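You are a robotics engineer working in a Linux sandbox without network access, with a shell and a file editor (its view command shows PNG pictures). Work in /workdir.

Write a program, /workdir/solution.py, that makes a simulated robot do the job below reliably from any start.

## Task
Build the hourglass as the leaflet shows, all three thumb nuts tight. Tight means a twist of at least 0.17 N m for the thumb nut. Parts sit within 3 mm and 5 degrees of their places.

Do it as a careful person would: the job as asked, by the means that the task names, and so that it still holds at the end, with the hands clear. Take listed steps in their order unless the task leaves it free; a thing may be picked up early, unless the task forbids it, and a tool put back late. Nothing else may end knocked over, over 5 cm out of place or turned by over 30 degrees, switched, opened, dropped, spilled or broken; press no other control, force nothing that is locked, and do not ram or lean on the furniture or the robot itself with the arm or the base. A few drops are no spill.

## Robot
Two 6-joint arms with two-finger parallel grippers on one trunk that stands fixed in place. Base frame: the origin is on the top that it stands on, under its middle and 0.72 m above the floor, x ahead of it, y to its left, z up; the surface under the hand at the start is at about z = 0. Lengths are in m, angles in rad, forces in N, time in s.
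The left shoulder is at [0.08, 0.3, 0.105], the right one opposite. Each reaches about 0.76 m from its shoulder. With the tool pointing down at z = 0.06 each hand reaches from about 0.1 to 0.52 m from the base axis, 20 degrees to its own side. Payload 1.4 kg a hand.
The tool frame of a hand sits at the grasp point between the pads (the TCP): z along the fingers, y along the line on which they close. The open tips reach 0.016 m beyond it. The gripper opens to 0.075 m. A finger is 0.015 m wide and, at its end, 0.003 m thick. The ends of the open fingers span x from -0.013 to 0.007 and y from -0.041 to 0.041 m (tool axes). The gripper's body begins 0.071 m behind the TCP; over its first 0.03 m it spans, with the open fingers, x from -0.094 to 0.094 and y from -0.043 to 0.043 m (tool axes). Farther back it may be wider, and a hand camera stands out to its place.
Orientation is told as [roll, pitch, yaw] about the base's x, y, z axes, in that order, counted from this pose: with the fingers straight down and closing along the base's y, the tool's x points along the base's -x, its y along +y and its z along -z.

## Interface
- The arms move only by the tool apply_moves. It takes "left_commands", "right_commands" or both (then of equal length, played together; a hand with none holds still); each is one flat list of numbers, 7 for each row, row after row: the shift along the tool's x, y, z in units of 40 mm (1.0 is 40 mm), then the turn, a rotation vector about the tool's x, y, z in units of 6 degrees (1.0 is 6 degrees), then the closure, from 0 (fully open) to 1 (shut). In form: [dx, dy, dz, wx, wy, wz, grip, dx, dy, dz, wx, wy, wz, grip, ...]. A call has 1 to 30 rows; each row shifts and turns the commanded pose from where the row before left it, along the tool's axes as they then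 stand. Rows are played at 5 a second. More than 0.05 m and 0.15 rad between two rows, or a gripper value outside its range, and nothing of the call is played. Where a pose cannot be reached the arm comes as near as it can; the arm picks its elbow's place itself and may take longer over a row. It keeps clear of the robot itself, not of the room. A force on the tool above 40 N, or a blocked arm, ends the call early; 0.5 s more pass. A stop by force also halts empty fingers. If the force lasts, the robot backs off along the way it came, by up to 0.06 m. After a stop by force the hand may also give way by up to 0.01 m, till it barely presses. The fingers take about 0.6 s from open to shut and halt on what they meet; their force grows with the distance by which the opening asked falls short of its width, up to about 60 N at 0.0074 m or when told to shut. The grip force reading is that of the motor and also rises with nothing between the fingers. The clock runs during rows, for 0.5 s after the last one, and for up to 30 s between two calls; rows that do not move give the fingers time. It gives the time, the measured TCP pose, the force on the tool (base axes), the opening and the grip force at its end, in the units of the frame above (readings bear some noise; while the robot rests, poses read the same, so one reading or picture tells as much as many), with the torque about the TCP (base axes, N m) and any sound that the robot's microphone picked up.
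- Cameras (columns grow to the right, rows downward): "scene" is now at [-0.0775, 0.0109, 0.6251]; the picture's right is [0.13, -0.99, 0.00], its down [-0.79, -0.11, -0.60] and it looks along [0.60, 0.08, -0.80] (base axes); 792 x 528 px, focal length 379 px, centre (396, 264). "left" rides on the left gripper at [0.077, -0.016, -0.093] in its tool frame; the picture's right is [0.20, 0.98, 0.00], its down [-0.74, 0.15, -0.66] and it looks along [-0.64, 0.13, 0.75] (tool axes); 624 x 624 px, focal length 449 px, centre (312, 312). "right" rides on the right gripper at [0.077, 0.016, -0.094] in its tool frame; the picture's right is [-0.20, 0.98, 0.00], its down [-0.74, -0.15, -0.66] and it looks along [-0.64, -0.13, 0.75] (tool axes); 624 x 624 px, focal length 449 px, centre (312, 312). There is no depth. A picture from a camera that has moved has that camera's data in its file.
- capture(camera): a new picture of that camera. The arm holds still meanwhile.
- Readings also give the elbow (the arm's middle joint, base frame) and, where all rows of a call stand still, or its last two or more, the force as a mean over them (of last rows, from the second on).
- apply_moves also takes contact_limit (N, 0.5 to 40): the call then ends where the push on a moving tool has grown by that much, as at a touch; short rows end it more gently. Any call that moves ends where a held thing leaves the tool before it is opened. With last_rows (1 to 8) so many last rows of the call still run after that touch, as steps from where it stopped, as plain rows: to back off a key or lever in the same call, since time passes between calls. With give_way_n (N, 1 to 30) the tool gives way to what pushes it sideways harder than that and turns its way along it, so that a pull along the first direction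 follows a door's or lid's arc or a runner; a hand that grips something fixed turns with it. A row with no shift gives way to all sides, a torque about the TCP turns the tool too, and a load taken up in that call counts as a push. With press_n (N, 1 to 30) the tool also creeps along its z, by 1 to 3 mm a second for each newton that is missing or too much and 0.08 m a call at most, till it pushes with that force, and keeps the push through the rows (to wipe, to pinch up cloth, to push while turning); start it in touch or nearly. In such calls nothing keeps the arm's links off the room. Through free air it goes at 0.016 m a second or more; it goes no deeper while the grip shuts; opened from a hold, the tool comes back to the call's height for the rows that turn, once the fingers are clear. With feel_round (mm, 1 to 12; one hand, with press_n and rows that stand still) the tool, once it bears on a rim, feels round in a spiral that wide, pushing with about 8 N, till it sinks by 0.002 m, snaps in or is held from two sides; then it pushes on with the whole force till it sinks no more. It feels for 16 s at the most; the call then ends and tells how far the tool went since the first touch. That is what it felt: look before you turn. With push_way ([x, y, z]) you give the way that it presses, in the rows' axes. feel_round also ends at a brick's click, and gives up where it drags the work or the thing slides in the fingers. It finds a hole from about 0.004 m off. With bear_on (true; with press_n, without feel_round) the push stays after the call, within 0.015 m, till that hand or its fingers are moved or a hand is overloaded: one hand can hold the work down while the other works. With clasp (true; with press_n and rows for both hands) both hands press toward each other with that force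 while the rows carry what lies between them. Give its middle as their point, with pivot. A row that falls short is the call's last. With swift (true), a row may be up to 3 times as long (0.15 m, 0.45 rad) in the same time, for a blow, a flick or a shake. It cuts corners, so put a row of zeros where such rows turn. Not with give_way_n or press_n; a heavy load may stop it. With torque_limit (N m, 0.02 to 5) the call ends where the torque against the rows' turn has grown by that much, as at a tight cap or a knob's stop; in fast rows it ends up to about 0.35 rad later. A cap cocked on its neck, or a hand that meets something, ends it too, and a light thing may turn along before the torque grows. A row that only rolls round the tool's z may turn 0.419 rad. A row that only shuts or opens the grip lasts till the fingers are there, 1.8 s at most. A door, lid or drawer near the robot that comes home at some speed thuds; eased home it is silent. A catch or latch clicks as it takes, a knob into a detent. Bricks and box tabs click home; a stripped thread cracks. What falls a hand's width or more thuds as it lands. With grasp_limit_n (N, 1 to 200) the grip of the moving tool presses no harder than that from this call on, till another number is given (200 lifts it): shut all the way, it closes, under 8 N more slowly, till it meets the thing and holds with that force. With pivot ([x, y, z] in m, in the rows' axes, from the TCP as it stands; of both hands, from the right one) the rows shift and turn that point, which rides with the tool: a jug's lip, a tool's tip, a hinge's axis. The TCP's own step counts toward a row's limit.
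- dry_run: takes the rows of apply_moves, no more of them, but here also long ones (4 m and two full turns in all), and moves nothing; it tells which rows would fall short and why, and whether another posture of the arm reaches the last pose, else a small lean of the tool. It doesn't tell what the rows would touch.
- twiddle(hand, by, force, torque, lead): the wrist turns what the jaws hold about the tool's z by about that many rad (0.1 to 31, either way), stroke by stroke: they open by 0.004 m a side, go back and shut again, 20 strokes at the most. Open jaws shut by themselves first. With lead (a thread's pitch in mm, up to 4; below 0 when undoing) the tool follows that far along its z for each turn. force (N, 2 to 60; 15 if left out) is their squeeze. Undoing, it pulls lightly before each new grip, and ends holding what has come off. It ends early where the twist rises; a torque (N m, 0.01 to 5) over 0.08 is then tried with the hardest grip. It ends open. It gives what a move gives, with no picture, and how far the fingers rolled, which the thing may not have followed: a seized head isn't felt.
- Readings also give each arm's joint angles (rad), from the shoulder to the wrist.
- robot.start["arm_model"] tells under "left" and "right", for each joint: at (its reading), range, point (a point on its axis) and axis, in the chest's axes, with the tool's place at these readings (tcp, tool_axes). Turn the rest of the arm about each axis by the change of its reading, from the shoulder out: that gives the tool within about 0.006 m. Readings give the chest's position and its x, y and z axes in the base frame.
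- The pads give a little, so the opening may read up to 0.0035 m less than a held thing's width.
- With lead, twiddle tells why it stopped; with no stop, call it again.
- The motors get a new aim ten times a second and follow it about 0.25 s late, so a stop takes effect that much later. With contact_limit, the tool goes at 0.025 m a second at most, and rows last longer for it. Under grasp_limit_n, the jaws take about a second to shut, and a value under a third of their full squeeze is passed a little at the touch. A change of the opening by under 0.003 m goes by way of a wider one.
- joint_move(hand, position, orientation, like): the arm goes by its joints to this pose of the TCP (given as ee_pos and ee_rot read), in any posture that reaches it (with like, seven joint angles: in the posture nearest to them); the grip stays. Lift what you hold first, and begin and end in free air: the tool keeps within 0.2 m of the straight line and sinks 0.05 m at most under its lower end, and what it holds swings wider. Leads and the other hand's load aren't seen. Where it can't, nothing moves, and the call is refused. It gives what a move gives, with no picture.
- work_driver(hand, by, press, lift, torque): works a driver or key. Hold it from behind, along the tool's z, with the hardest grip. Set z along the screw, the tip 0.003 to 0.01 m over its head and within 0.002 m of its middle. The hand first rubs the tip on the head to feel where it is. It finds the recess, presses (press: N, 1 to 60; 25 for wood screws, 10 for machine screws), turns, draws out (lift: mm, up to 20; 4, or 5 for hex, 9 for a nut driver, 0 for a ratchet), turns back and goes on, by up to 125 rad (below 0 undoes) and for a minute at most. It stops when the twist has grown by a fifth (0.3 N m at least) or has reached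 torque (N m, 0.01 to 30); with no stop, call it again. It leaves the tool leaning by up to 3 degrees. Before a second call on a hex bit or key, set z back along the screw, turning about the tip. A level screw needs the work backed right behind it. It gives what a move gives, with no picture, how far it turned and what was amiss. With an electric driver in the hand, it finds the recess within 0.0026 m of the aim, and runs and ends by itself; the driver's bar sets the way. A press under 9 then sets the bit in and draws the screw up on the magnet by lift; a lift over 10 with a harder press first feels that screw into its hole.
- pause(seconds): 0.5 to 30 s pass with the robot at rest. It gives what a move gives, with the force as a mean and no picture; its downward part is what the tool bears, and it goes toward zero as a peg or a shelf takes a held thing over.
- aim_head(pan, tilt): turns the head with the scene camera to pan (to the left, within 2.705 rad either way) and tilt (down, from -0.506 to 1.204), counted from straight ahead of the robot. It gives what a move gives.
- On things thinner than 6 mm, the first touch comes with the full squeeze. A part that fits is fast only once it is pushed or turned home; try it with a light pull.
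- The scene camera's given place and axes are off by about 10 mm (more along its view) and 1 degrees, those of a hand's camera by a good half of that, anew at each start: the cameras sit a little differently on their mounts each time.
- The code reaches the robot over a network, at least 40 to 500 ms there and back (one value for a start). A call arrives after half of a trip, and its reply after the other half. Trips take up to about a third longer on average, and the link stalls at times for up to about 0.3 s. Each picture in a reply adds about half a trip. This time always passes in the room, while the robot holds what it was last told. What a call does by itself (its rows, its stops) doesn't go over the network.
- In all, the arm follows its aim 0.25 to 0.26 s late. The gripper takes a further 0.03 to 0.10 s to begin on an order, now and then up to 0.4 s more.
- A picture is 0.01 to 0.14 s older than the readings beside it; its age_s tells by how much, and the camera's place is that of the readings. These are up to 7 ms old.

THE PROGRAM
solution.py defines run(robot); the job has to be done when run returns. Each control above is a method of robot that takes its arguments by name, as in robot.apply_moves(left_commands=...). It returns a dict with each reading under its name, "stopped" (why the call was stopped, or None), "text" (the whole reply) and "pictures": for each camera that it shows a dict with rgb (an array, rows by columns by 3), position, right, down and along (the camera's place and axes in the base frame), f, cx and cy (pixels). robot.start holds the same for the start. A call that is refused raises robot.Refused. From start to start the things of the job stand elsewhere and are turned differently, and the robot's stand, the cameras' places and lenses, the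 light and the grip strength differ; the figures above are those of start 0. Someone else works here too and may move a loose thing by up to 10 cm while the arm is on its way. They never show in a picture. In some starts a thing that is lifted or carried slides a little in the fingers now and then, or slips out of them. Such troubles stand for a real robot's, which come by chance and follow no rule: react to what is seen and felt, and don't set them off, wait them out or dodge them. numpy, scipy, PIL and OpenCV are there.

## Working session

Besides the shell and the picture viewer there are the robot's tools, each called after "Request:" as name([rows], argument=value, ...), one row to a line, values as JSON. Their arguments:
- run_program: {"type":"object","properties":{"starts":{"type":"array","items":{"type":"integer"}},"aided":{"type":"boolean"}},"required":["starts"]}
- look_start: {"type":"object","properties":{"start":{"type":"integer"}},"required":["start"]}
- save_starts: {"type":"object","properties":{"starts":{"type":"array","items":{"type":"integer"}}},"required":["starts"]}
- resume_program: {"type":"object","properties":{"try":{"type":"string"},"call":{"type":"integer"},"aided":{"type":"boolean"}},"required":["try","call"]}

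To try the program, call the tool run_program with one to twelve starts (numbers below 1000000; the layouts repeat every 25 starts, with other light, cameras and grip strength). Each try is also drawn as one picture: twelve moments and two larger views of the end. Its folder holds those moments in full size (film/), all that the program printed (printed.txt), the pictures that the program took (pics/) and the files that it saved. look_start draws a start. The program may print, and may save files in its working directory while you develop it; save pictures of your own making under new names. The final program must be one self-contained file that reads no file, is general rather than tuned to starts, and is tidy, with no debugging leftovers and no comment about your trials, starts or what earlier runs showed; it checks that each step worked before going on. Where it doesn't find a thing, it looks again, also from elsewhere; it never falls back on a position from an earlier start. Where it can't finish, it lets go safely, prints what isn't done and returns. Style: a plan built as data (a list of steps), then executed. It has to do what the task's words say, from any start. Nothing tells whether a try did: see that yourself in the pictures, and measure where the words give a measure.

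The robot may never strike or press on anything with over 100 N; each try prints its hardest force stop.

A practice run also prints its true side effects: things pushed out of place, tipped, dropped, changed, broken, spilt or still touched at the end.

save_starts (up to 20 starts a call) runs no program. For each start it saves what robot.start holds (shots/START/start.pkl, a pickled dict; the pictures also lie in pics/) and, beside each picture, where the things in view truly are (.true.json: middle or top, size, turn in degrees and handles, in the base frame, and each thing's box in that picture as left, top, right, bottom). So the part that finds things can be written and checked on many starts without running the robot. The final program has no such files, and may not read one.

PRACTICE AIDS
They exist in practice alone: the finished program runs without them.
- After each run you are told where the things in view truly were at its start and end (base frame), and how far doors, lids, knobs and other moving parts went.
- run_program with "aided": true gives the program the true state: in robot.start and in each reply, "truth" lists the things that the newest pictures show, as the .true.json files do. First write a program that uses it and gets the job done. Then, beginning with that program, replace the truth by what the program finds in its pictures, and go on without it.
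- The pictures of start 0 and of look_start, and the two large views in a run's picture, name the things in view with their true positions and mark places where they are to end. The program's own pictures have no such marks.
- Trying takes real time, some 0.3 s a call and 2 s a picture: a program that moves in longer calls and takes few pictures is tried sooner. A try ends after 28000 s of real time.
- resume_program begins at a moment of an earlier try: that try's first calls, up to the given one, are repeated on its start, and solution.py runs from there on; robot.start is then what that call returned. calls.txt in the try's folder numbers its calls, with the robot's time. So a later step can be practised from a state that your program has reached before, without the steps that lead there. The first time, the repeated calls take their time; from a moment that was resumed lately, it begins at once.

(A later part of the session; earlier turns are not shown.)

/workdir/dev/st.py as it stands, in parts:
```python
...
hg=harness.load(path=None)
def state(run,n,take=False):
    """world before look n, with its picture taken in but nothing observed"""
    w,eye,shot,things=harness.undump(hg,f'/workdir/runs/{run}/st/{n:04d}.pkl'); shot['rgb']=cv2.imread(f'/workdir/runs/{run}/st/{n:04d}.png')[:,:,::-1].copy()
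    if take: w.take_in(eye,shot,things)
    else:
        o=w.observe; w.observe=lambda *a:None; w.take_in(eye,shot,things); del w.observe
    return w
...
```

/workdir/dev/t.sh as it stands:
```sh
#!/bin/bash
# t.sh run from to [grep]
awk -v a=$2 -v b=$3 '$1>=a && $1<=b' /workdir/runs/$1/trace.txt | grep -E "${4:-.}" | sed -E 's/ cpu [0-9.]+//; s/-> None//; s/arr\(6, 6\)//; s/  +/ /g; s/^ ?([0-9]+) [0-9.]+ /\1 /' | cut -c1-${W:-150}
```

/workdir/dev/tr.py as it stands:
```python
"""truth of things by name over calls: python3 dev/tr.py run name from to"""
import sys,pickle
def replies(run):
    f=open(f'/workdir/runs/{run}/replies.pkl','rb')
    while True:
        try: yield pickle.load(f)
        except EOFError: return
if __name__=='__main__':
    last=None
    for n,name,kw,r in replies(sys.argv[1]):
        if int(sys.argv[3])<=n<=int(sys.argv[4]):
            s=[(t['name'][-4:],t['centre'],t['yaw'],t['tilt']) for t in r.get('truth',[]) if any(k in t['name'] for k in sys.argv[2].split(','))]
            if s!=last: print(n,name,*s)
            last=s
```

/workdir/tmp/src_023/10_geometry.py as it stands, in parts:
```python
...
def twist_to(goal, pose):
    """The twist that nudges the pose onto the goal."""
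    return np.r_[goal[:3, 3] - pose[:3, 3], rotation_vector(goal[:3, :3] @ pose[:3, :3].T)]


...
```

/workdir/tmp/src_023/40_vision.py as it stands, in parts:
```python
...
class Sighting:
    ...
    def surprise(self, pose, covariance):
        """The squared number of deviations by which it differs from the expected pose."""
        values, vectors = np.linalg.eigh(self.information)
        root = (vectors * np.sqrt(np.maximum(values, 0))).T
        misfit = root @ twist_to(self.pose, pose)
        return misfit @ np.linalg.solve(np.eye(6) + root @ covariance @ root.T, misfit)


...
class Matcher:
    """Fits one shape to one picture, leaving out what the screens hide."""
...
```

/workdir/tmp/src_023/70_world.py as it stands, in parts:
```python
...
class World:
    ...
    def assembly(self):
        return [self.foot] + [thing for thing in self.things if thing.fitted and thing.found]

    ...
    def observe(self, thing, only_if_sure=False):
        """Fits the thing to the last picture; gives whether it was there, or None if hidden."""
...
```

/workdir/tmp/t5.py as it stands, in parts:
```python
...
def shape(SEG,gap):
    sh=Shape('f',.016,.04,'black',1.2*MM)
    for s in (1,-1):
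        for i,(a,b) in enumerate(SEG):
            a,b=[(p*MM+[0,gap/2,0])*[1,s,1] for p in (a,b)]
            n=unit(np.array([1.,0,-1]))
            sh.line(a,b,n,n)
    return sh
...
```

```bash
cd /workdir; cat src/40_vision* src/95_plan*; cat tmp/stub.py
```

```text
# ------------------------------------------------------------------ vision
# In this section poses and twists are in the camera's frame.

TILE = 0.08
SURE = 0.78   # a share of the outline on edges that leaves no doubt
SCATTER = np.random.default_rng(0).standard_normal((2400, 6)).clip(-2.8, 2.8)
SCATTER[0] = 0
OPPONENTS = np.float32([[1, 0, -1], [-0.5, 1, -0.5], [1 / 3, 1 / 3, 1 / 3]])
EDGE_CHANNELS = np.float32([[0.7], [1.5], [1.0]]) * OPPONENTS


def blur(image, sigma):
    return cv2.GaussianBlur(image, (0, 0), sigma)


class Picture:
    """A picture, with maps of where it has edges and where it has a tint."""

    def __init__(self, shot):
        self.rgb = blur(shot["rgb"].astype(np.float32), 0.7)
        self.size = np.array(self.rgb.shape[1::-1])
        self.focal = shot["f"]
        self.centre = np.array([shot["cx"], shot["cy"]]) - 0.5
        self.tone = cv2.transform(np.log(self.rgb + 8), OPPONENTS)
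        self.table_tone = np.zeros(3)
        self.maps = {}

    def project(self, points):
        return self.centre + self.focal * points[..., :2] / np.maximum(points[..., 2:], 0.01)

    def shows(self, points, border=4):
        pixels = self.project(points)
        inside = (pixels > border) & (pixels < self.size - 1 - border)
        return inside.all(-1) & (points[..., 2] > 0.03)

    def grain(self, level):
        """Edge directions, as doubled angles so that a jumble averages to nothing."""
        if ("grain", level) not in self.maps:
            if level == 1:
                channels = cv2.transform(np.log(self.rgb + 25), EDGE_CHANNELS)
                dx, dy = (cv2.Sobel(channels, -1, i, 1 - i, scale=1 / 8) for i in (1, 0))
                xx, yy, xy = (cv2.transform(a * b, np.ones((1, 3)))
                              for a, b in ((dx, dx), (dy, dy), (dx, dy)))
                field = np.dstack([xx - yy, 2 * xy]) / (xx + yy + 0.022 ** 2)[..., None]
                field = blur(field, 0.7)
            else:
                field = blur(self.grain(1), 0.8 * level) * np.float32(0.55 + 0.4 * level)
            self.maps["grain", level] = field
        return self.maps["grain", level]

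    def tint(self, name):
        if name not in self.maps:
            mean, spread = TINTS[name]
            off = (self.tone - np.float32(self.table_tone + mean)) / np.float32(spread)
            self.maps[name] = np.exp(-0.5 * cv2.transform(off * off, np.ones((1, 3))))
        return self.maps[name]

    def lookup(self, image, x, y, z):
        """A map's values where these points appear."""
        scale, centre = np.float32(self.focal) / np.maximum(z, 0.01), np.float32(self.centre)
        return cv2.remap(image, x * scale + centre[0], y * scale + centre[1], cv2.INTER_NEAREST)

    def nearest_edges(self, pixels, normals, reach):
        """How far along each normal the best edge lies, and how strong it is."""
        steps = np.arange(-reach - 1.5, reach + 1.51, 0.5)
        spots = (pixels[:, None] + steps[:, None] * normals[:, None]).astype(np.float32)
        colours = cv2.remap(self.rgb, spots[..., 0], spots[..., 1], cv2.INTER_LINEAR,
                            borderMode=cv2.BORDER_REPLICATE) @ EDGE_CHANNELS.T
        slope = norm(colours[:, 3:] - colours[:, :-3]) / 1.5
        before, peak, after = slope[:, :-2], slope[:, 1:-1], slope[:, 2:]
        where = steps[2:-3] + 0.25
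        strength = np.minimum(peak / (colours[:, 2:-3, 2] + 25) / 0.08, 1)
        strength = strength * ((peak > before) & (peak >= after) & (strength > 0.15))
        best = (np.arange(len(pixels)),
                (strength * np.exp(-0.8 * (where / reach) ** 2)).argmax(1))
        bend = np.minimum(before[best] - 2 * peak[best] + after[best], -1e-6)
        between = np.clip(0.25 * (before[best] - after[best]) / bend, -0.25, 0.25)
        return where[best[1]] + between, strength[best]


@dataclass
class Sighting:
    """A shape fitted to a picture."""
    pose: np.ndarray
    shown: float = 0.0        # share of the outline that the camera could see
    support: float = 0.0      # share of that which lies on edges
    tint: float = 0.0         # how well the colour fits
    points: int = 0           # how many points of the outline were fitted
    information: np.ndarray = None
    pull: np.ndarray = None
    middle: np.ndarray = None   # of the points that were fitted

    def convincing(self, shape, strictly=False):
        least_tint = -1 if shape in (FOOT, TOP, BULB) else 0.1
        support = self.support + 0.2 * self.tint * (shape is PLANT)
        if strictly:
            return self.shown > 0.45 and self.tint > least_tint and support > 0.55
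        enough = self.shown > 0.25 or self.points >= 14 and support > SURE
        return enough and self.tint > least_tint and support > 0.5

    def plausible(self):
        """Whether it will do as a glimpse of something that is expected right there."""
        return self.points >= 25 and self.support > 0.55

    def softened(self, sigmas):
        """Its pose, information and pull, allowing for errors that the picture can't show."""
        root = twist_about(self.pose[:3, 3] - self.middle) * sigmas
        soften = np.linalg.inv(np.eye(6) + self.information @ root @ root.T)
        return self.pose, soften @ self.information, soften @ self.pull

    def surprise(self, pose, covariance):
        """The squared number of deviations by which it differs from the expected pose."""
        values, vectors = np.linalg.eigh(self.information)
        root = (vectors * np.sqrt(np.maximum(values, 0))).T
        misfit = root @ twist_to(self.pose, pose)
        return misfit @ np.linalg.solve(np.eye(6) + root @ covariance @ root.T, misfit)


class Silhouette:
    """The outline of several things as it is seen from one place; it serves as a shape."""

    tint, spacing = "brass", 4 * MM

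    def __init__(self, outlines, pose):
        points, across, border = map(np.concatenate, zip(*outlines))
        self.lines = carry(inverse(pose), points), across @ pose[:3, :3], border

    def outline(self, _):
        return self.lines

    def patches(self, _):
        return np.zeros((0, 3))


class Matcher:
    """Fits one shape to one picture, leaving out what the screens hide."""

    def __init__(self, picture, shape, screens=()):
        self.picture, self.shape, self.screens = picture, shape, screens

    def visible(self, points):
        shown = self.picture.shows(points)
        if not shown.any():
            return shown
        rays = unit(points)
        middle = unit(rays[shown].mean(0))
        cone = np.arccos(min(1, (rays[shown] @ middle).min()))
        for solid, into, centre, margin in self.screens:
            width = np.arcsin(min(1, (solid.radius + margin) / norm(centre)))
            if width > 1.5 or np.arccos(min(1, unit(centre) @ middle)) < cone + width:
                ends = carry(into, points - (2.5 * MM + 1.5 * margin) * rays)
                shown &= ~solid.crosses(into[:3, 3], ends, margin)
        return shown

    def outline(self, pose):
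        """The visible outline: points, normals across it, border marks, visible share."""
        points, across, border = self.shape.outline(inverse(pose)[:3, 3])
        points, across = carry(pose, points), across @ pose[:3, :3].T
        shown = self.visible(points)
        return points[shown], across[shown], border[shown], shown.sum() / max(len(shown), 1)

    def sensitivity(self, pose, points, across):
        """Pixels that each outline point moves along its normal for a twist."""
        scale = self.picture.focal / (points[:, 2] * norm(across[:, :2]))
        return scale[:, None] * np.c_[across, cross(points - pose[:3, 3], across)]

    def agreement(self, pose, moves, level):
        """For each move of the shape, how well the edges and how well the colours agree."""
        points, across, border, _ = self.outline(pose)
        if len(points) < 6:
            return np.zeros((2, len(moves)))
        rows = np.float32(moves[:, :3]).transpose(1, 0, 2).reshape(-1, 4)

        def read(image, spots):
            moved = rows @ np.float32([*spots.T, np.ones(len(spots))])
            return self.picture.lookup(image, *moved.reshape(3, len(moves), -1))

        some = slice(None, None, 1 + len(points) // 70)
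        doubled = 2 * heading(across[some])
        directions = np.float32([np.cos(doubled), np.sin(doubled)]).T.ravel()
        grain = read(self.picture.grain(level), points[some]).reshape(len(moves), -1)
        edges = grain @ directions / len(doubled)

        patches = carry(pose, self.shape.patches(inverse(pose)[:3, 3]))
        patches = patches[self.visible(patches)]
        if len(patches) < 3 or not border.any():
            return edges, np.zeros(len(moves))
        tint = self.picture.tint(self.shape.tint)
        halo = (points + across * 4 * points[:, 2:] / self.picture.focal)[border]
        return edges, (read(tint, patches).mean(1)
                       - 0.5 * read(tint, halo[::1 + len(halo) // 20]).mean(1))

    def search(self, pose, covariance):
        """A few twists, of those that the covariance allows, that agree best; coarse to fine."""
        points, across, _, _ = self.outline(pose)
        values, vectors = np.linalg.eigh(covariance)
        root = vectors * np.sqrt(np.maximum(values, 0))
        _, spread, axes = np.linalg.svd(self.sensitivity(pose, points, across) @ root,
                                        full_matrices=False)
        spread, root = spread / np.sqrt(len(points)) + 1e-9, root @ axes.T
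        if spread[0] < 0.7:
            return np.zeros((1, 6))
        level = next((n for n in (1, 2, 4) if np.maximum(1, 3 * spread / n).prod() < 2400), 8)
        count = int(np.clip(4 * np.maximum(1, 3 * spread / level).prod(), 200, 2400))
        tries = 1.2 * SCATTER[:count] * (spread > 0.4)
        for level in (n for n in (8, 4, 2, 1, 1) if n <= level):
            edges, tint = self.agreement(pose, nudge(pose, tries @ root.T) @ inverse(pose), level)
            order = np.argsort(0.008 * dot(tries, tries) - edges - 0.5 * tint)
            kept = tries[order[:1]]
            for other in tries[order[1:60]]:
                if len(kept) < 8 and norm((kept - other) * spread).min() > level:
                    kept = np.vstack([kept, other])
            jitter = SCATTER[:600 // len(kept)] * np.minimum(0.7, 0.6 * level / spread)
            tries = (kept[:, None] + jitter * (spread > 0.4)).reshape(-1, 6)
        return kept[:4] @ root.T

    def fit(self, pose, covariance):
        """Finds the shape near the pose."""
        best = Sighting(pose)
        for twist in self.search(pose, covariance) if len(self.outline(pose)[0]) >= 8 else ():
            best = max(best, self.refine(pose, covariance, twist), key=lambda s: s.support)
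            if best.support > SURE:
                break
        return best

    def refine(self, pose, covariance, twist):
        """Draws the outline onto the nearest edges."""
        swell, reach = 0.0, 4.0
        for _ in range(14):
            fitted = nudge(pose, twist)
            points, across, border, shown = self.outline(fitted)
            if len(points) < 8:
                return Sighting(pose)
            normals = unit(across[:, :2])
            pixels = self.picture.project(points) + swell * border[:, None] * normals
            offsets, strength = self.picture.nearest_edges(pixels, normals, reach)
            spacing = self.shape.spacing * self.picture.focal / points[:, 2]
            weights = (strength * np.minimum(1, spacing / 4) / 0.6 ** 2
                       / (1 + (offsets / (0.4 * reach)) ** 2) ** 2)
            weights *= min(1, 130 / (weights.sum() + 1e-9))
            # Blur makes outlines look a little fatter or thinner: one more unknown.
            rows = np.c_[self.sensitivity(fitted, points, across), border]
            normal, pull = rows.T @ (weights[:, None] * rows), rows.T @ (weights * offsets)
            stiffness, swelling = normal[6, 6] + 0.25 ** -2, pull[6] - swell * 0.25 ** -2
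            information = normal[:6, :6] - np.outer(normal[6, :6], normal[6, :6]) / stiffness
            pull = pull[:6] - normal[6, :6] * swelling / stiffness
            step = np.linalg.solve(np.eye(6) + covariance @ information, covariance @ pull - twist)
            twist, swell = twist + step, swell + (swelling - normal[6, :6] @ step) / stiffness
            if abs(rows[:, :6] @ step).max() < 0.15 * reach:
                if reach < 2:
                    break
                reach -= 1.25
        edges, tint = self.agreement(fitted, np.eye(4)[None], 1)
        close = np.minimum(1, 2.5 * strength) * (abs(offsets) < 0.9)
        return Sighting(fitted, shown, (close.mean() + edges[0]) / 2, tint[0], len(points),
                        information, pull, points.mean(0))

    def scan(self, table, rests, tiles, size, level):
        """Slides resting poses over tiles of the table; gives (score, pose, rest), best first."""
        found = []
        tint = self.picture.tint(self.shape.tint)
        reach = size / 2 + self.shape.radius
        block = np.array(list(itertools.product((-reach, reach), (-reach, reach), (0, 0.05))))
        for tile in tiles:
            corners = carry(table, block + [*tile, 0])
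            pixels = self.picture.project(corners).clip(0, self.picture.size).astype(int)
            (left, top), (right, bottom) = pixels.min(0), pixels.max(0)
            if size >= TILE and (tint[top:bottom, left:right] > 0.4).sum() < 12:
                continue
            count = int(size * self.picture.focal / max(corners[:, 2].mean(), 0.2) / level) + 2
            grid = np.array(list(itertools.product(np.linspace(-size, size, count) / 2, repeat=2)))
            moves = shift(*table[:3, :2] @ grid.T)
            for rest in rests:
                pose = table @ shift(*tile) @ rest.pose
                scores = sum(self.agreement(pose, moves, level))
                for _ in range(2):
                    best = scores.argmax()
                    found.append((scores[best], moves[best] @ pose, rest))
                    scores[norm(grid - grid[best]) < 0.02] = -1
        return sorted(found, key=lambda entry: -entry[0])
# -------------------------------------------------------------------- plan

TRIES = 9


@dataclass
class Step:
    title: str
    skill: object
    seat: Seat = None


def for_each_rod(title, skill, shape, level):
    return [Step(f"{title} {rod + 1}", skill, on_rod(shape, rod, level)) for rod in range(3)]


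PLAN = [
    Step("lift the hands clear", Builder.lift_hands),
    Step("find the parts", Builder.survey),
    Step("lay a cork ring in the foot's recess", Builder.slide_in,
         between_rods(CORK, RECESS_FLOOR, 5 * MM)),
    Step("stand the bulb in the ring", Builder.fit,
         between_rods(BULB, BULB_LEVEL, 11 * MM, mate=CORK)),
    Step("put the other cork ring on the bulb", Builder.fit,
         from_above(CORK, 0, 0, UPPER_RING_LEVEL, 10 * MM, mate=BULB)),
    *for_each_rod("put a collar on rod", Builder.fit, COLLAR, FOOT_HEIGHT),
    *for_each_rod("put a column on rod", Builder.fit, COLUMN, COLUMN_LEVEL),
    Step("put the marble top on", Builder.cover,
         from_above(TOP, 0, 0, TOP_LEVEL, ROD_TOP - TOP_LEVEL)),
    *for_each_rod("screw a thumb nut onto rod", Builder.screw_on, NUT, NUT_LEVEL),
    *for_each_rod("tighten the thumb nut on rod", Builder.tighten, NUT, NUT_LEVEL),
]


def attempt(builder, step):
    """Does the step, again after a trouble; raises the last trouble if no try works."""
    for tries_left in reversed(range(TRIES)):
        try:
            return step.skill(builder, step.seat)
        except Trouble as trouble:
            if not tries_left:
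                raise
            print(f"  {trouble}; trying again")
            with contextlib.suppress(Trouble):
                builder.recover(step.seat)


def run(robot):
    builder, pending = Builder(robot), list(PLAN)
    try:
        while pending:
            attempt(builder, pending[0])
            pending.pop(0)
        print("The hourglass is built.")
    except (Trouble, robot.Refused) as trouble:
        print(f"Stopped: {trouble}. Not done: {'; '.join(step.title for step in pending)}.")
    builder.let_go()
import sys, os
sys.path.insert(0, '/workdir/dev')
import harness
def run(robot):
    hg = harness.load(); hg.TRIES = 7
    harness.run(robot, hg)
```

View /workdir/runs/024_start86/ov/0231.jpg

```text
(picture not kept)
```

```bash
cd /workdir; cat dev/st.py; cat dev/harness.py | head -120; W=170 dev/t.sh 024_start86 222 275 | head -80
```

```text
import sys, glob; sys.path.insert(0,'/workdir/dev')
import harness, numpy as np, cv2
from tr import replies
hg=harness.load(path=None)
def state(run,n,take=False):
    """world before look n, with its picture taken in but nothing observed"""
    w,eye,shot,things=harness.undump(hg,f'/workdir/runs/{run}/st/{n:04d}.pkl'); shot['rgb']=cv2.imread(f'/workdir/runs/{run}/st/{n:04d}.png')[:,:,::-1].copy()
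    if take: w.take_in(eye,shot,things)
    else:
        o=w.observe; w.observe=lambda *a:None; w.take_in(eye,shot,things); del w.observe
    return w
def truth(run,n):
    T=[]
    for k,name,kw,r in replies(run):
        if k>n: break
        T=r.get('truth',T)
    return T
"""development harness: tracing, checkpoints, truth comparison"""
import os; os.environ.setdefault('OMP_NUM_THREADS','1'); os.environ.setdefault('OPENBLAS_NUM_THREADS','1')
import sys, types, pickle, time, traceback, functools, io, linecache, builtins
sys.path.insert(0,'/workdir/dev')
import numpy as np, cv2
import build, draw
np.set_printoptions(precision=3,suppress=True,linewidth=220)
def load(src=None,path='hg_src.py'):
    src=src or build.source()
    if path: open(path,'w').write(src)
    hg=types.ModuleType('hg'); sys.modules['hg']=hg
    linecache.cache['hg.py']=(len(src),None,src.splitlines(True),'hg.py')
    exec(compile(src,'hg.py','exec'),hg.__dict__); hg.LOG=lambda *a:None; return hg
def shared(hg):
    return {k:v for k,v in vars(hg).items() if isinstance(v,hg.Shape)}
def dump(hg,obj,path,robot):
    ids={id(v):k for k,v in shared(hg).items()}
    class P(pickle.Pickler):
        def persistent_id(s,o):
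            if o is robot: return 'robot'
            if isinstance(o,hg.Picture): return 'none'
            return ids.get(id(o))
    P(open(path,'wb')).dump(obj)
def undump(hg,path,robot=None):
    class U(pickle.Unpickler):
        def persistent_load(s,k): return robot if k=='robot' else None if k=='none' else getattr(hg,k)
    return U(open(path,'rb')).load()
def short(a):
    if isinstance(a,np.ndarray):
        if a.shape==(4,4): return 'P'+str((a[:3,3]*1000).round(1))
        return str(a) if a.size<8 else 'arr%s'%(a.shape,)
    if hasattr(a,'cost'): return '<%.1f %s>'%(a.cost,'' if getattr(a,'grip',None) is None else '%s %s tilt %.0f'%(a.arm.side,(a.part.middle*1000).round(),np.degrees(np.arctan2(a.grip.tool[0,2],-a.grip.tool[2,2]))))
    if hasattr(a,'shape') and hasattr(a.shape,'name'): return a.shape.name.split()[-1]
    if hasattr(a,'name'): return a.name.split()[-1]
    if hasattr(a,'side'): return a.side
    if hasattr(a,'arm'): return a.arm.side
    if isinstance(a,(float,np.floating)): return '%.4g'%a
    if isinstance(a,(list,tuple)): return '['+','.join(short(x) for x in a[:6])+']'
    if isinstance(a,(int,str,bool,np.bool_,type(None))): return str(a)
    return type(a).__name__
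class Spy:
    def __init__(s,robot,out):
        s.r=robot; s.start=robot.start; s.Refused=robot.Refused; s.n=0; s.t=robot.start['time_s']; s.out=out; s.depth=0
        s.truth=robot.start.get('truth'); s.pics=0; s.replies=open('replies.pkl','wb'); s.shot=None
    def log(s,*a): print('%4d %6.1f %s'%(s.n,s.t,' '*s.depth)+' '.join(x if isinstance(x,str) else short(x) for x in a),file=s.out,flush=True)
    def __getattr__(s,name):
        f=getattr(s.r,name)
        def call(**kw):
            try: r=f(**kw)
            except s.Refused as e:
                s.log('REFUSED',name,str(e)[:300]); raise
            s.n+=1
            s.t=r.get('time_s',s.t); s.truth=r.get('truth',s.truth); s.last=r
            pickle.dump((s.n,name,kw,{k:v for k,v in r.items() if k!='pictures'}),s.replies); s.replies.flush()
            if r.get('stopped'): s.log('STOPPED',name,r['stopped'])
            for l in r.get('text','').split('\n'):
                if 'heard' in l or 'short' in l and 'row' in l: s.log('TEXT',l[:200])
            return r
        return call
TRACE={'Builder':None,'Scout':None,'Mover':['travel','settle','withdraw','shut','open_to','restart','glide'],'World':['forget']}
QUIET={'holder','fetch','ready','landing','cost_of_gap','check_hold','sight','fit','place_of','height_over','nearest','sits','occupant','has_slipped','spare_parts','make_way','likeliest_spot','suppose_seated','note_hold','comb','park','is_on','strokes','holds','wring','eyes','vantage','resting_place','upper_ring'}
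def instrument(hg,spy,pics=True):
    from lay import true_pose
    hg.LOG=spy.log
    hg.print=lambda *a:(spy.log('PRINT',*a), builtins.print(a[0][:160]) if not a[0].startswith('  ') else None)
    def wrap(owner,name):
        f=getattr(owner,name); meth=isinstance(owner,type)
        @functools.wraps(f)
        def g(*a,**k):
            args=' '.join(short(x) for x in a[meth:]); leaf=meth and owner.__name__ in ('Mover','World') or not meth
            if not leaf: spy.log(name,args)
            spy.depth+=1; c=time.process_time(); n=spy.n; r='EXC'
            try:
                r=f(*a,**k); return r
            finally:
                spy.depth-=1
                if leaf: spy.log(name,args,'->',short(r),'calls %d cpu %.1f'%(spy.n-n,time.process_time()-c),*(['gap %.1f'%(a[0].arm.gap*1000)] if name=='shut' else []))
        setattr(owner,name,g)
    for cn,names in TRACE.items():
        c=getattr(hg,cn)
        for n in names or [n for n,v in vars(c).items() if isinstance(v,types.FunctionType) and n[0]!='_' and n not in QUIET]:
            if hasattr(c,n): wrap(c,n)
    for n in ('choose_pick','choose_stroke'):
        if hasattr(hg,n): wrap(hg,n)
    def err(w,t):
        T=[x for x in spy.truth or [] if x['name'].replace('faux ','')==t.shape.name]
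        if not T: return ''
        m=t.middle; x=min(T,key=lambda x:np.linalg.norm(np.array(x['centre'])-m))
        if t.shape in hg.SCENERY: e=(t.pose[:3,3]-true_pose(hg,x,t.shape)[:3,3])*1000
        else: e=(m-x['centre'])*1000
        return '(%.0f,%.0f,%.0f%s)'%(*e,' t%.0f/%.0f'%(np.degrees(hg.lean(t.pose)),x['tilt']) if x['tilt']>1.5 or hg.lean(t.pose)>.03 else '')
    take_in=hg.World.take_in; discover=hg.World.discover; observe=hg.World.observe; res={}
    def obs(w,t,*a):
        res[t]=r=observe(w,t,*a); return r
    hg.World.observe=obs
    def ti(w,eye,shot,things=None):
        res.clear(); c=time.process_time()
        if pics: dump(hg,(w,eye,{k:v for k,v in shot.items() if k!='rgb'},things),'st/%04d.pkl'%spy.n,spy); cv2.imwrite('st/%04d.png'%spy.n,shot['rgb'][:,:,::-1])
        take_in(w,eye,shot,things)
        spy.log('look',eye,'cpu %.1f'%(time.process_time()-c),*['%s%s%s'%('' if r else '!',short(t)[:4],err(w,t)) for t,r in res.items() if r is not None and t.found],
                *['held?'+err(w,a.held) for a in w.arms.values() if a.held and res.get(a.held,1) is None])
        if pics: cv2.imwrite('ov/%04d.jpg'%spy.n,draw.overlay(hg,w),[1,88])
    hg.World.take_in=ti
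    def di(w,shape,*a,**k):
        was=set(w.found()); c=time.process_time(); discover(w,shape,*a,**k); new=[t for t in w.found() if t not in was]
        if new or time.process_time()-c>1: spy.log('discover',shape,*a,'cpu %.1f'%(time.process_time()-c),*['%s%s'%((t.middle*1000).round(),err(w,t)) for t in new])
    hg.World.discover=di
    attempt=hg.attempt
    def at(builder,step):
        spy.builder=builder; k=next(i for i,s in enumerate(hg.FULL) if s is step)
        def act(b,seat):
            dump(hg,(builder,k,spy.n),'ck/%04d_%d.pkl'%(spy.n,k),spy); spy.log('=== step',k,step.title); spy.step=k
            return getattr(builder,step.skill.__name__)(seat)
        return attempt(builder,hg.Step(step.title,act,step.seat))
    hg.attempt=at; hg.FULL=list(hg.PLAN)
def run(robot,hg=None,pics=True,steps=None,after=None):
    hg=hg or load()
    for d in ('st','ov','ck'): os.makedirs(d,exist_ok=True)
    spy=Spy(robot,open('trace.txt','w')); instrument(hg,spy,pics); spy.step=-1
    if steps is not None: hg.PLAN=[hg.FULL[i] for i in steps]
225 travel [ 0.387 -0.104 1.81 0.628 -0.761 -1.979] calls 4
225 line_up left column 3.491 [0. 0.]
226 look left foot(2,1,-0) colu(1,1,-1) colu(0,1,2)
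227 look right foot(2,1,-0) coll(1,1,-0) coll(1,2,-0) colu(1,1,-1) colu(3,2,1)
227 line 6.247 [-5.9 1.6 -1.4 -0. 0. 0. ]
229 settle P[414.1 91.4 235.6] [0.418 0.092 0.188] -> True calls 2
230 look left foot(2,1,-0) colu(1,1,-1) colu(2,1,1 t2/2)
231 look right foot(2,1,-0) coll(1,1,-0) coll(1,2,-0) colu(1,1,-1) held?(2,1,1 t2/2)
231 line 1.812 [ 0.7 1.6 -0.3 -0.4 -0.1 0.2]
238 settle P[414.3 91.4 235.3] [0.418 0.092 0.188] -> False calls 7
239 look left foot(2,1,-0) colu(1,1,-1) colu(2,1,1 t2/3)
240 look right foot(3,4,-0) coll(2,4,-0) coll(2,5,-0) colu(2,4,-1) held?(2,1,1 t2/3)
240 line 7.594 [ 2.3 7.2 -0.1 -0.5 -0.2 0.2]
245 settle P[415.2 94.5 235.1] [0.419 0.095 0.188] -> True calls 5
246 look left foot(3,4,-0) colu(2,3,-0) colu(2,3,2 t4/4)
247 look right foot(3,4,-0) coll(2,4,-0) coll(2,5,-0) colu(3,4,2) held?(2,4,2 t4/4)
247 line 4.832 [ 0.8 -4.7 -0.4 -0.9 -0.2 0.3]
248 glide P[415.7 94.5 236.9] 0.007 calls 1
250 settle P[415.7 94.5 234.9] [0.419 0.095 0.188] -> True calls 2
251 look left foot(3,4,-0) colu(2,4,1) colu(2,4,2 t1/2)
252 look right foot(3,5,-0) coll(2,5,-0) coll(2,5,-0) colu(2,5,1) held?(2,4,2 t1/2)
252 line 0.5951 [ 0.4 -0.2 -0.1 -0.3 -0.1 0.1]
253 dip [0. 0.] 0.006 -0.002049 [-0.001 0.037 0. -0. -0.002 -0.001]
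254 line_up left column 3.491 [0. 0.]
255 look left foot(3,5,-0) colu(2,5,0) colu(2,4,2)
256 look right foot(3,5,-0) coll(3,5,-0) coll(2,6,0) colu(3,5,0) held?(2,5,2)
256 line 1.687 [ 0.8 0.3 -1.4 -0.3 -0. 0.1]
263 settle P[416.2 95.5 234.7] [0.419 0.096 0.188] -> False calls 7
264 look left foot(3,5,-0) colu(2,5,0) colu(1,4,2 t2/2)
265 look right foot(4,7,-0) coll(3,7,-0) coll(4,8,0) colu(3,7,1) held?(1,4,2 t2/2)
265 line 2.087 [-0.4 1.9 -0.7 -0.4 0. 0.1]
266 settle P[416.8 97.7 234.6] [0.42 0.098 0.188] -> True calls 1
267 look left foot(4,7,-0) colu(3,7,1) colu(2,5,3 t3/3)
268 look right foot(4,7,-0) coll(3,7,-0) coll(4,8,0) colu(3,7,1) held?(2,5,3 t3/3)
268 line 3.535 [-0.6 -3.4 0.1 -0.6 -0.1 0.1]
271 settle P[417. 97.4 234.5] [0.42 0.098 0.188] -> True calls 3
272 look left foot(4,7,-0) colu(3,7,1) colu(2,5,3 t2/2)
273 look right foot(4,7,-0) coll(3,7,-0) coll(3,8,0) colu(3,7,3) held?(2,6,3 t3/2)
273 line 0.7747 [ 0.2 -0.5 0. -0.5 -0.1 0.1]
274 dip [0. 0.] 0.006 -0.002885 [-0.001 0.043 -0.002 0.001 -0. -0. ]
```

```bash
cd /workdir; cat src/50_estimate*; cat > tmp/d1.py <<'E'
import sys; sys.path.insert(0,'/workdir/dev')
from st import *
np.set_printoptions(precision=2,suppress=True,linewidth=200)
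for n in (227,231,240,265):
    w=state('024_start86',n)
    print('---',n)
    fit=hg.Matcher.fit
    def f(s,pose,cov):
        r=fit(s,pose,cov)
        print('  fit',getattr(s.shape,'name','sil'),'shown %.2f sup %.2f tint %.2f pts %d'%(r.shown,r.support,r.tint,r.points),'surp %.1f'%(r.surprise(pose,cov) if r.points else -1), (hg.twist_to(r.pose,pose)*[1e3,1e3,1e3,57,57,57]), np.sqrt(np.diag(cov))*[1e3,1e3,1e3,57,57,57])
        return r
    hg.Matcher.fit=f
    for t in w.assembly()+[w.arms['left'].held]:
        r=w.observe(t,True); print(t.shape.name,r,w.foot.middle*1000)
    hg.Matcher.fit=fit
E
python3 tmp/d1.py
```

```text
# ---------------------------------------------------------------- estimate

class Estimate:
    """The joint covariance of small errors in all that is estimated."""

    def __init__(self):
        self.covariance = np.zeros((0, 0))
        self.members = []

    def enrol(self, member, sigmas):
        slot = slice(len(self.covariance), len(self.covariance) + len(sigmas))
        self.covariance = np.pad(self.covariance, (0, len(sigmas)))
        self.members.append(member)
        self.loosen(slot, sigmas)
        return slot

    def loosen(self, slot, sigmas, keep=1.0):
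        """Adds doubt (deviations, or a matrix of them) after scaling what there was by keep."""
        root = np.diag(sigmas) if np.ndim(sigmas) == 1 else sigmas
        keep = np.broadcast_to(keep, len(root))
        self.covariance[slot] *= keep[:, None]
        self.covariance[:, slot] *= keep
        self.covariance[slot, slot] += root @ root.T

    def replace(self, slot, rows):
        """Some errors become a linear function of all the present ones."""
        self.covariance[slot] = rows @ self.covariance
        self.covariance[:, slot] = self.covariance @ rows.T

    def fuse(self, misfit, information, pull=0.0):
        """Takes in a measurement; misfit() gives its Jacobian and residual."""
        total = np.zeros(len(self.covariance))
        for _ in range(3):
            rows, residual = misfit()
            linked = self.covariance @ rows.T
            gain = linked @ np.linalg.inv(np.eye(len(rows)) + information @ rows @ linked)
            step = gain @ (information @ (residual + rows @ total) + pull) - total
            total += step
            for member in self.members:
                member.correct(step[member.slot])
            if abs(step).max() < 0.004:
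                break
        self.covariance -= gain @ information @ linked.T
        self.covariance = (self.covariance + self.covariance.T) / 2


class Scalar:
    """One uncertain number."""

    def __init__(self, estimate, sigma):
        self.value, self.sigma = 0.0, sigma
        self.estimate, self.slot = estimate, estimate.enrol(self, [sigma])

    def correct(self, step):
        self.value += step[0]

    def drift(self, keep):
        self.value *= keep
        self.estimate.loosen(self.slot, [self.sigma * np.sqrt(1 - keep ** 2)], keep)


class Posed:
    """Anything with a pose in the base frame."""

    def pose_in(self, other):
        return inverse(other.pose) @ self.pose


class Anchor(Posed):
    """A frame whose pose is taken as exact."""

    def __init__(self, estimate):
        self.estimate, self.pose = estimate, np.eye(4)

    def jacobian(self):
        return np.zeros((6, len(self.estimate.covariance)))


class Frame(Posed):
    """A frame with an uncertain pose on its parent."""

    def __init__(self, parent, local, sigmas):
        self.estimate, self.parent, self.local = parent.estimate, parent, local
        self.slot = self.estimate.enrol(self, sigmas)

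    @property
    def pose(self):
        return self.parent.pose @ self.local

    def correct(self, step):
        if self.local is not None:
            self.local = nudge(self.local, step)

    def jacobian(self):
        """Its motion, as a twist about the base's origin, for each error."""
        rows = self.parent.jacobian()
        rows[:, self.slot] += twist_about(-self.pose[:3, 3]) @ twist_axes(self.parent.pose)
        return rows

    def jacobian_in(self, other):
        """Its motion about its own origin as another frame sees it."""
        return (twist_axes(other.pose).T @ twist_about(self.pose[:3, 3])
                @ (self.jacobian() - other.jacobian()))

    def covariance_in(self, other):
        rows = self.jacobian_in(other)
        return rows @ self.estimate.covariance @ rows.T

    def attach(self, parent):
        """From now on it moves with this parent."""
        self.estimate.replace(self.slot, self.jacobian_in(parent))
        self.parent, self.local = parent, self.pose_in(parent)

    def put(self, parent, local, sigmas):
        """Starts afresh from this pose."""
        self.parent, self.local = parent, local
        self.estimate.loosen(self.slot, sigmas, keep=0.0)

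    def loosen(self, sigmas):
        self.estimate.loosen(self.slot, sigmas)

    def measure(self, other, pose, information, pull=0.0):
        """Takes in that it has this pose in the other frame."""
        self.estimate.fuse(lambda: (self.jacobian_in(other), twist_to(pose, self.pose_in(other))),
                           information, pull)


def doubt(across=0.0, up=0.0, tilt=0.0, spin=0.0):
    """Standard deviations of a twist, from mm and degrees."""
    return np.array([across * MM, across * MM, up * MM, tilt * DEG, tilt * DEG, spin * DEG])


class Thing(Frame):
    """A part or a piece of the surroundings; its local pose is None until it is found."""

    def __init__(self, base, shape):
        super().__init__(base, None, np.zeros(6))
        self.shape = shape
        # How much larger than its model it looks, as a share.
        self.oversize = Scalar(self.estimate, 0.16 * MM / max(shape.radius, shape.height / 4))
        self.misses = 0       # pictures in a row that should have shown it and did not
        self.missed_at = None   # where it stood before it was lost from sight
        self.taken_from = self.let_go_at = None
        self.sightings = 0
        self.seen_at = -1     # the number of the last picture that showed it
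        self.seen_near = False
        self.fitted = False   # whether it is in its place in the hourglass

    @property
    def found(self):
        return self.local is not None and (not isinstance(self.parent, Thing) or self.parent.found)

    @property
    def pose(self):
        if self.local is None:
            raise Trouble(f"the {self.shape.name} has been lost from sight")
        return self.parent.pose @ self.local

    @property
    def middle(self):
        return (self.pose @ shift(z=self.shape.height / 2))[:3, 3]

    def looks(self, camera):
        """The pose at which its model would look like it, and that pose's Jacobian."""
        pose, rows = self.pose_in(camera), self.jacobian_in(camera)
        ray = (pose @ shift(z=self.shape.height / 2))[:3, 3]
        pose[:3, 3] -= self.oversize.value * ray
        rows[:3, self.oversize.slot] -= ray[:, None]
        return pose, rows

    def measure_looks(self, camera, seen, information, pull):
        def misfit():
            pose, rows = self.looks(camera)
            return rows, twist_to(seen, pose)

        self.oversize.drift(0.98)
        self.estimate.fuse(misfit, information, pull)

    def turn_over(self):
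        """Calls the other end of a symmetrical part its underside."""
        self.local = self.local @ shift(z=self.shape.height) @ POINT_DOWN
        self.loosen(doubt(2, 1, 1))

    def leeway(self):
        """How it may stir unseen, as a matrix of deviations in its parent's axes."""
        if isinstance(self.parent, Arm):
            in_the_pads = np.array([1.5 * MM, 0.3 * MM, 1.5 * MM, 0.7 * DEG, 2 * DEG, 0.7 * DEG])
            return twist_about(self.local[:3, 3] - PAD) * in_the_pads
        if isinstance(self.parent, Thing):
            return np.diag(doubt(0.7, 1.0, 0.7, 0.5))
        return np.diag(doubt(1.5, 0.02, 0.02, 1.0))
--- 227
  fit marble foot shown 0.58 sup 0.80 tint 0.73 pts 167 surp 11.6 [ 7.21 -4.19 -0.5   0.01  0.42  0.76] [3.41 1.89 2.28 0.84 0.61 0.44]
marble foot True [450.79 130.18  91.71]
  fit brass collar shown 0.91 sup 0.87 tint 0.75 pts 60 surp 0.6 [-0.12  0.2   0.85 -0.29 -0.4   0.07] [1.17 1.25 1.86 1.03 0.93 0.81]
brass collar True [450.8 130.2  91.7]
  fit brass collar shown 0.76 sup 0.79 tint 0.58 pts 50 surp 0.7 [-0.02  0.44  0.58 -0.15 -0.29 -0.33] [1.08 1.4  2.26 1.02 0.91 0.8 ]
brass collar True [450.84 130.2   91.7 ]
  fit walnut column shown 0.99 sup 0.83 tint 0.41 pts 88 surp 0.6 [-0.25 -0.12  0.81 -0.35 -0.5   0.06] [0.96 0.95 1.33 1.   0.87 0.75]
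walnut column True [450.84 130.22  91.7 ]
  fit walnut column shown 0.32 sup 0.93 tint 0.13 pts 23 surp 1.8 [-0.04 -2.5  -0.89  0.03  0.09 -0.13] [1.6  2.3  1.34 2.31 1.66 2.39]
walnut column True [450.86 130.27  91.7 ]
--- 231
  fit marble foot shown 0.59 sup 0.80 tint 0.70 pts 171 surp 0.8 [-0.4  -0.72  0.24  0.05  0.04 -0.09] [0.9  1.27 1.57 0.83 0.58 0.21]
marble foot True [450.9  130.2   91.71]
  fit brass collar shown 0.92 sup 0.86 tint 0.75 pts 61 surp 0.8 [-0.71 -0.08  0.22 -0.16 -0.24 -0.01] [1.16 1.22 1.81 1.02 0.91 0.78]
brass collar True [450.91 130.22  91.7 ]
  fit brass collar shown 0.77 sup 0.78 tint 0.60 pts 51 surp 0.3 [-0.63  0.16 -0.2  -0.1  -0.16 -0.05] [1.08 1.43 2.33 1.02 0.9  0.78]
brass collar None [450.91 130.22  91.7 ]
  fit walnut column shown 0.99 sup 0.83 tint 0.43 pts 88 surp 1.3 [-1.05  0.07  0.47 -0.14 -0.22 -0.03] [0.94 0.91 1.22 1.   0.87 0.73]
walnut column True [450.92 130.24  91.7 ]
  fit walnut column shown 0.30 sup 0.93 tint 0.06 pts 21 surp 0.4 [-0.86  0.33 -0.5   0.19  0.1  -0.52] [1.55 1.94 1.36 2.31 1.66 1.98]
walnut column None [450.92 130.24  91.7 ]
--- 240
  fit marble foot shown 0.59 sup 0.76 tint 0.73 pts 171 surp 4.5 [-1.42 -1.37  1.19  0.06 -0.16 -0.2 ] [0.9  1.27 1.55 0.83 0.58 0.21]
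marble foot None [450.93 130.26  91.7 ]
  fit brass collar shown 0.91 sup 0.85 tint 0.77 pts 60 surp 6.5 [-2.16 -0.28  0.23 -0.1  -0.13  0.03] [1.16 1.24 1.82 1.02 0.9  0.76]
brass collar None [450.93 130.26  91.7 ]
  fit brass collar shown 0.77 sup 0.67 tint 0.61 pts 51 surp 4.7 [-1.84 -0.21 -0.39 -0.53 -0.63  0.45] [1.09 1.48 2.44 1.01 0.9  0.77]
brass collar None [450.93 130.26  91.7 ]
  fit walnut column shown 0.98 sup 0.82 tint 0.40 pts 87 surp 7.5 [-2.5   0.06 -0.24  0.18  0.26  0.  ] [0.93 0.9  1.17 1.   0.87 0.73]
walnut column None [450.93 130.26  91.7 ]
  fit walnut column shown 0.29 sup 0.89 tint -0.01 pts 20 surp 3.2 [-2.67  0.51 -1.1   0.31  0.14 -0.78] [1.54 1.95 1.37 2.3  1.66 1.98]
walnut column None [450.93 130.26  91.7 ]
--- 265
  fit marble foot shown 0.60 sup 0.72 tint 0.79 pts 172 surp 3.8 [-1.23 -1.2   0.77  0.67 -0.61 -0.  ] [0.89 1.27 1.54 0.82 0.58 0.21]
marble foot None [452.22 134.21  91.82]
  fit brass collar shown 0.95 sup 0.83 tint 0.79 pts 63 surp 3.5 [-1.61 -0.15 -0.09 -0.03 -0.    0.1 ] [1.16 1.26 1.86 1.01 0.89 0.74]
brass collar None [452.22 134.21  91.82]
  fit brass collar shown 0.83 sup 0.69 tint 0.60 pts 55 surp 3.4 [-1.4  -0.34 -0.37 -0.5  -0.57  0.44] [1.1  1.6  2.67 1.01 0.9  0.76]
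brass collar None [452.22 134.21  91.82]
  fit walnut column shown 0.99 sup 0.82 tint 0.41 pts 88 surp 7.0 [-2.26  0.76 -0.76  0.39  0.63  0.26] [0.93 0.9  1.16 1.51 1.21 0.77]
walnut column None [452.22 134.21  91.82]
  fit walnut column shown 0.28 sup 0.93 tint 0.08 pts 20 surp 6.5 [-3.79  0.42 -1.57  0.16  0.06 -0.46] [1.56 2.   1.39 2.27 1.67 2.04]
walnut column None [452.22 134.21  91.82]
```

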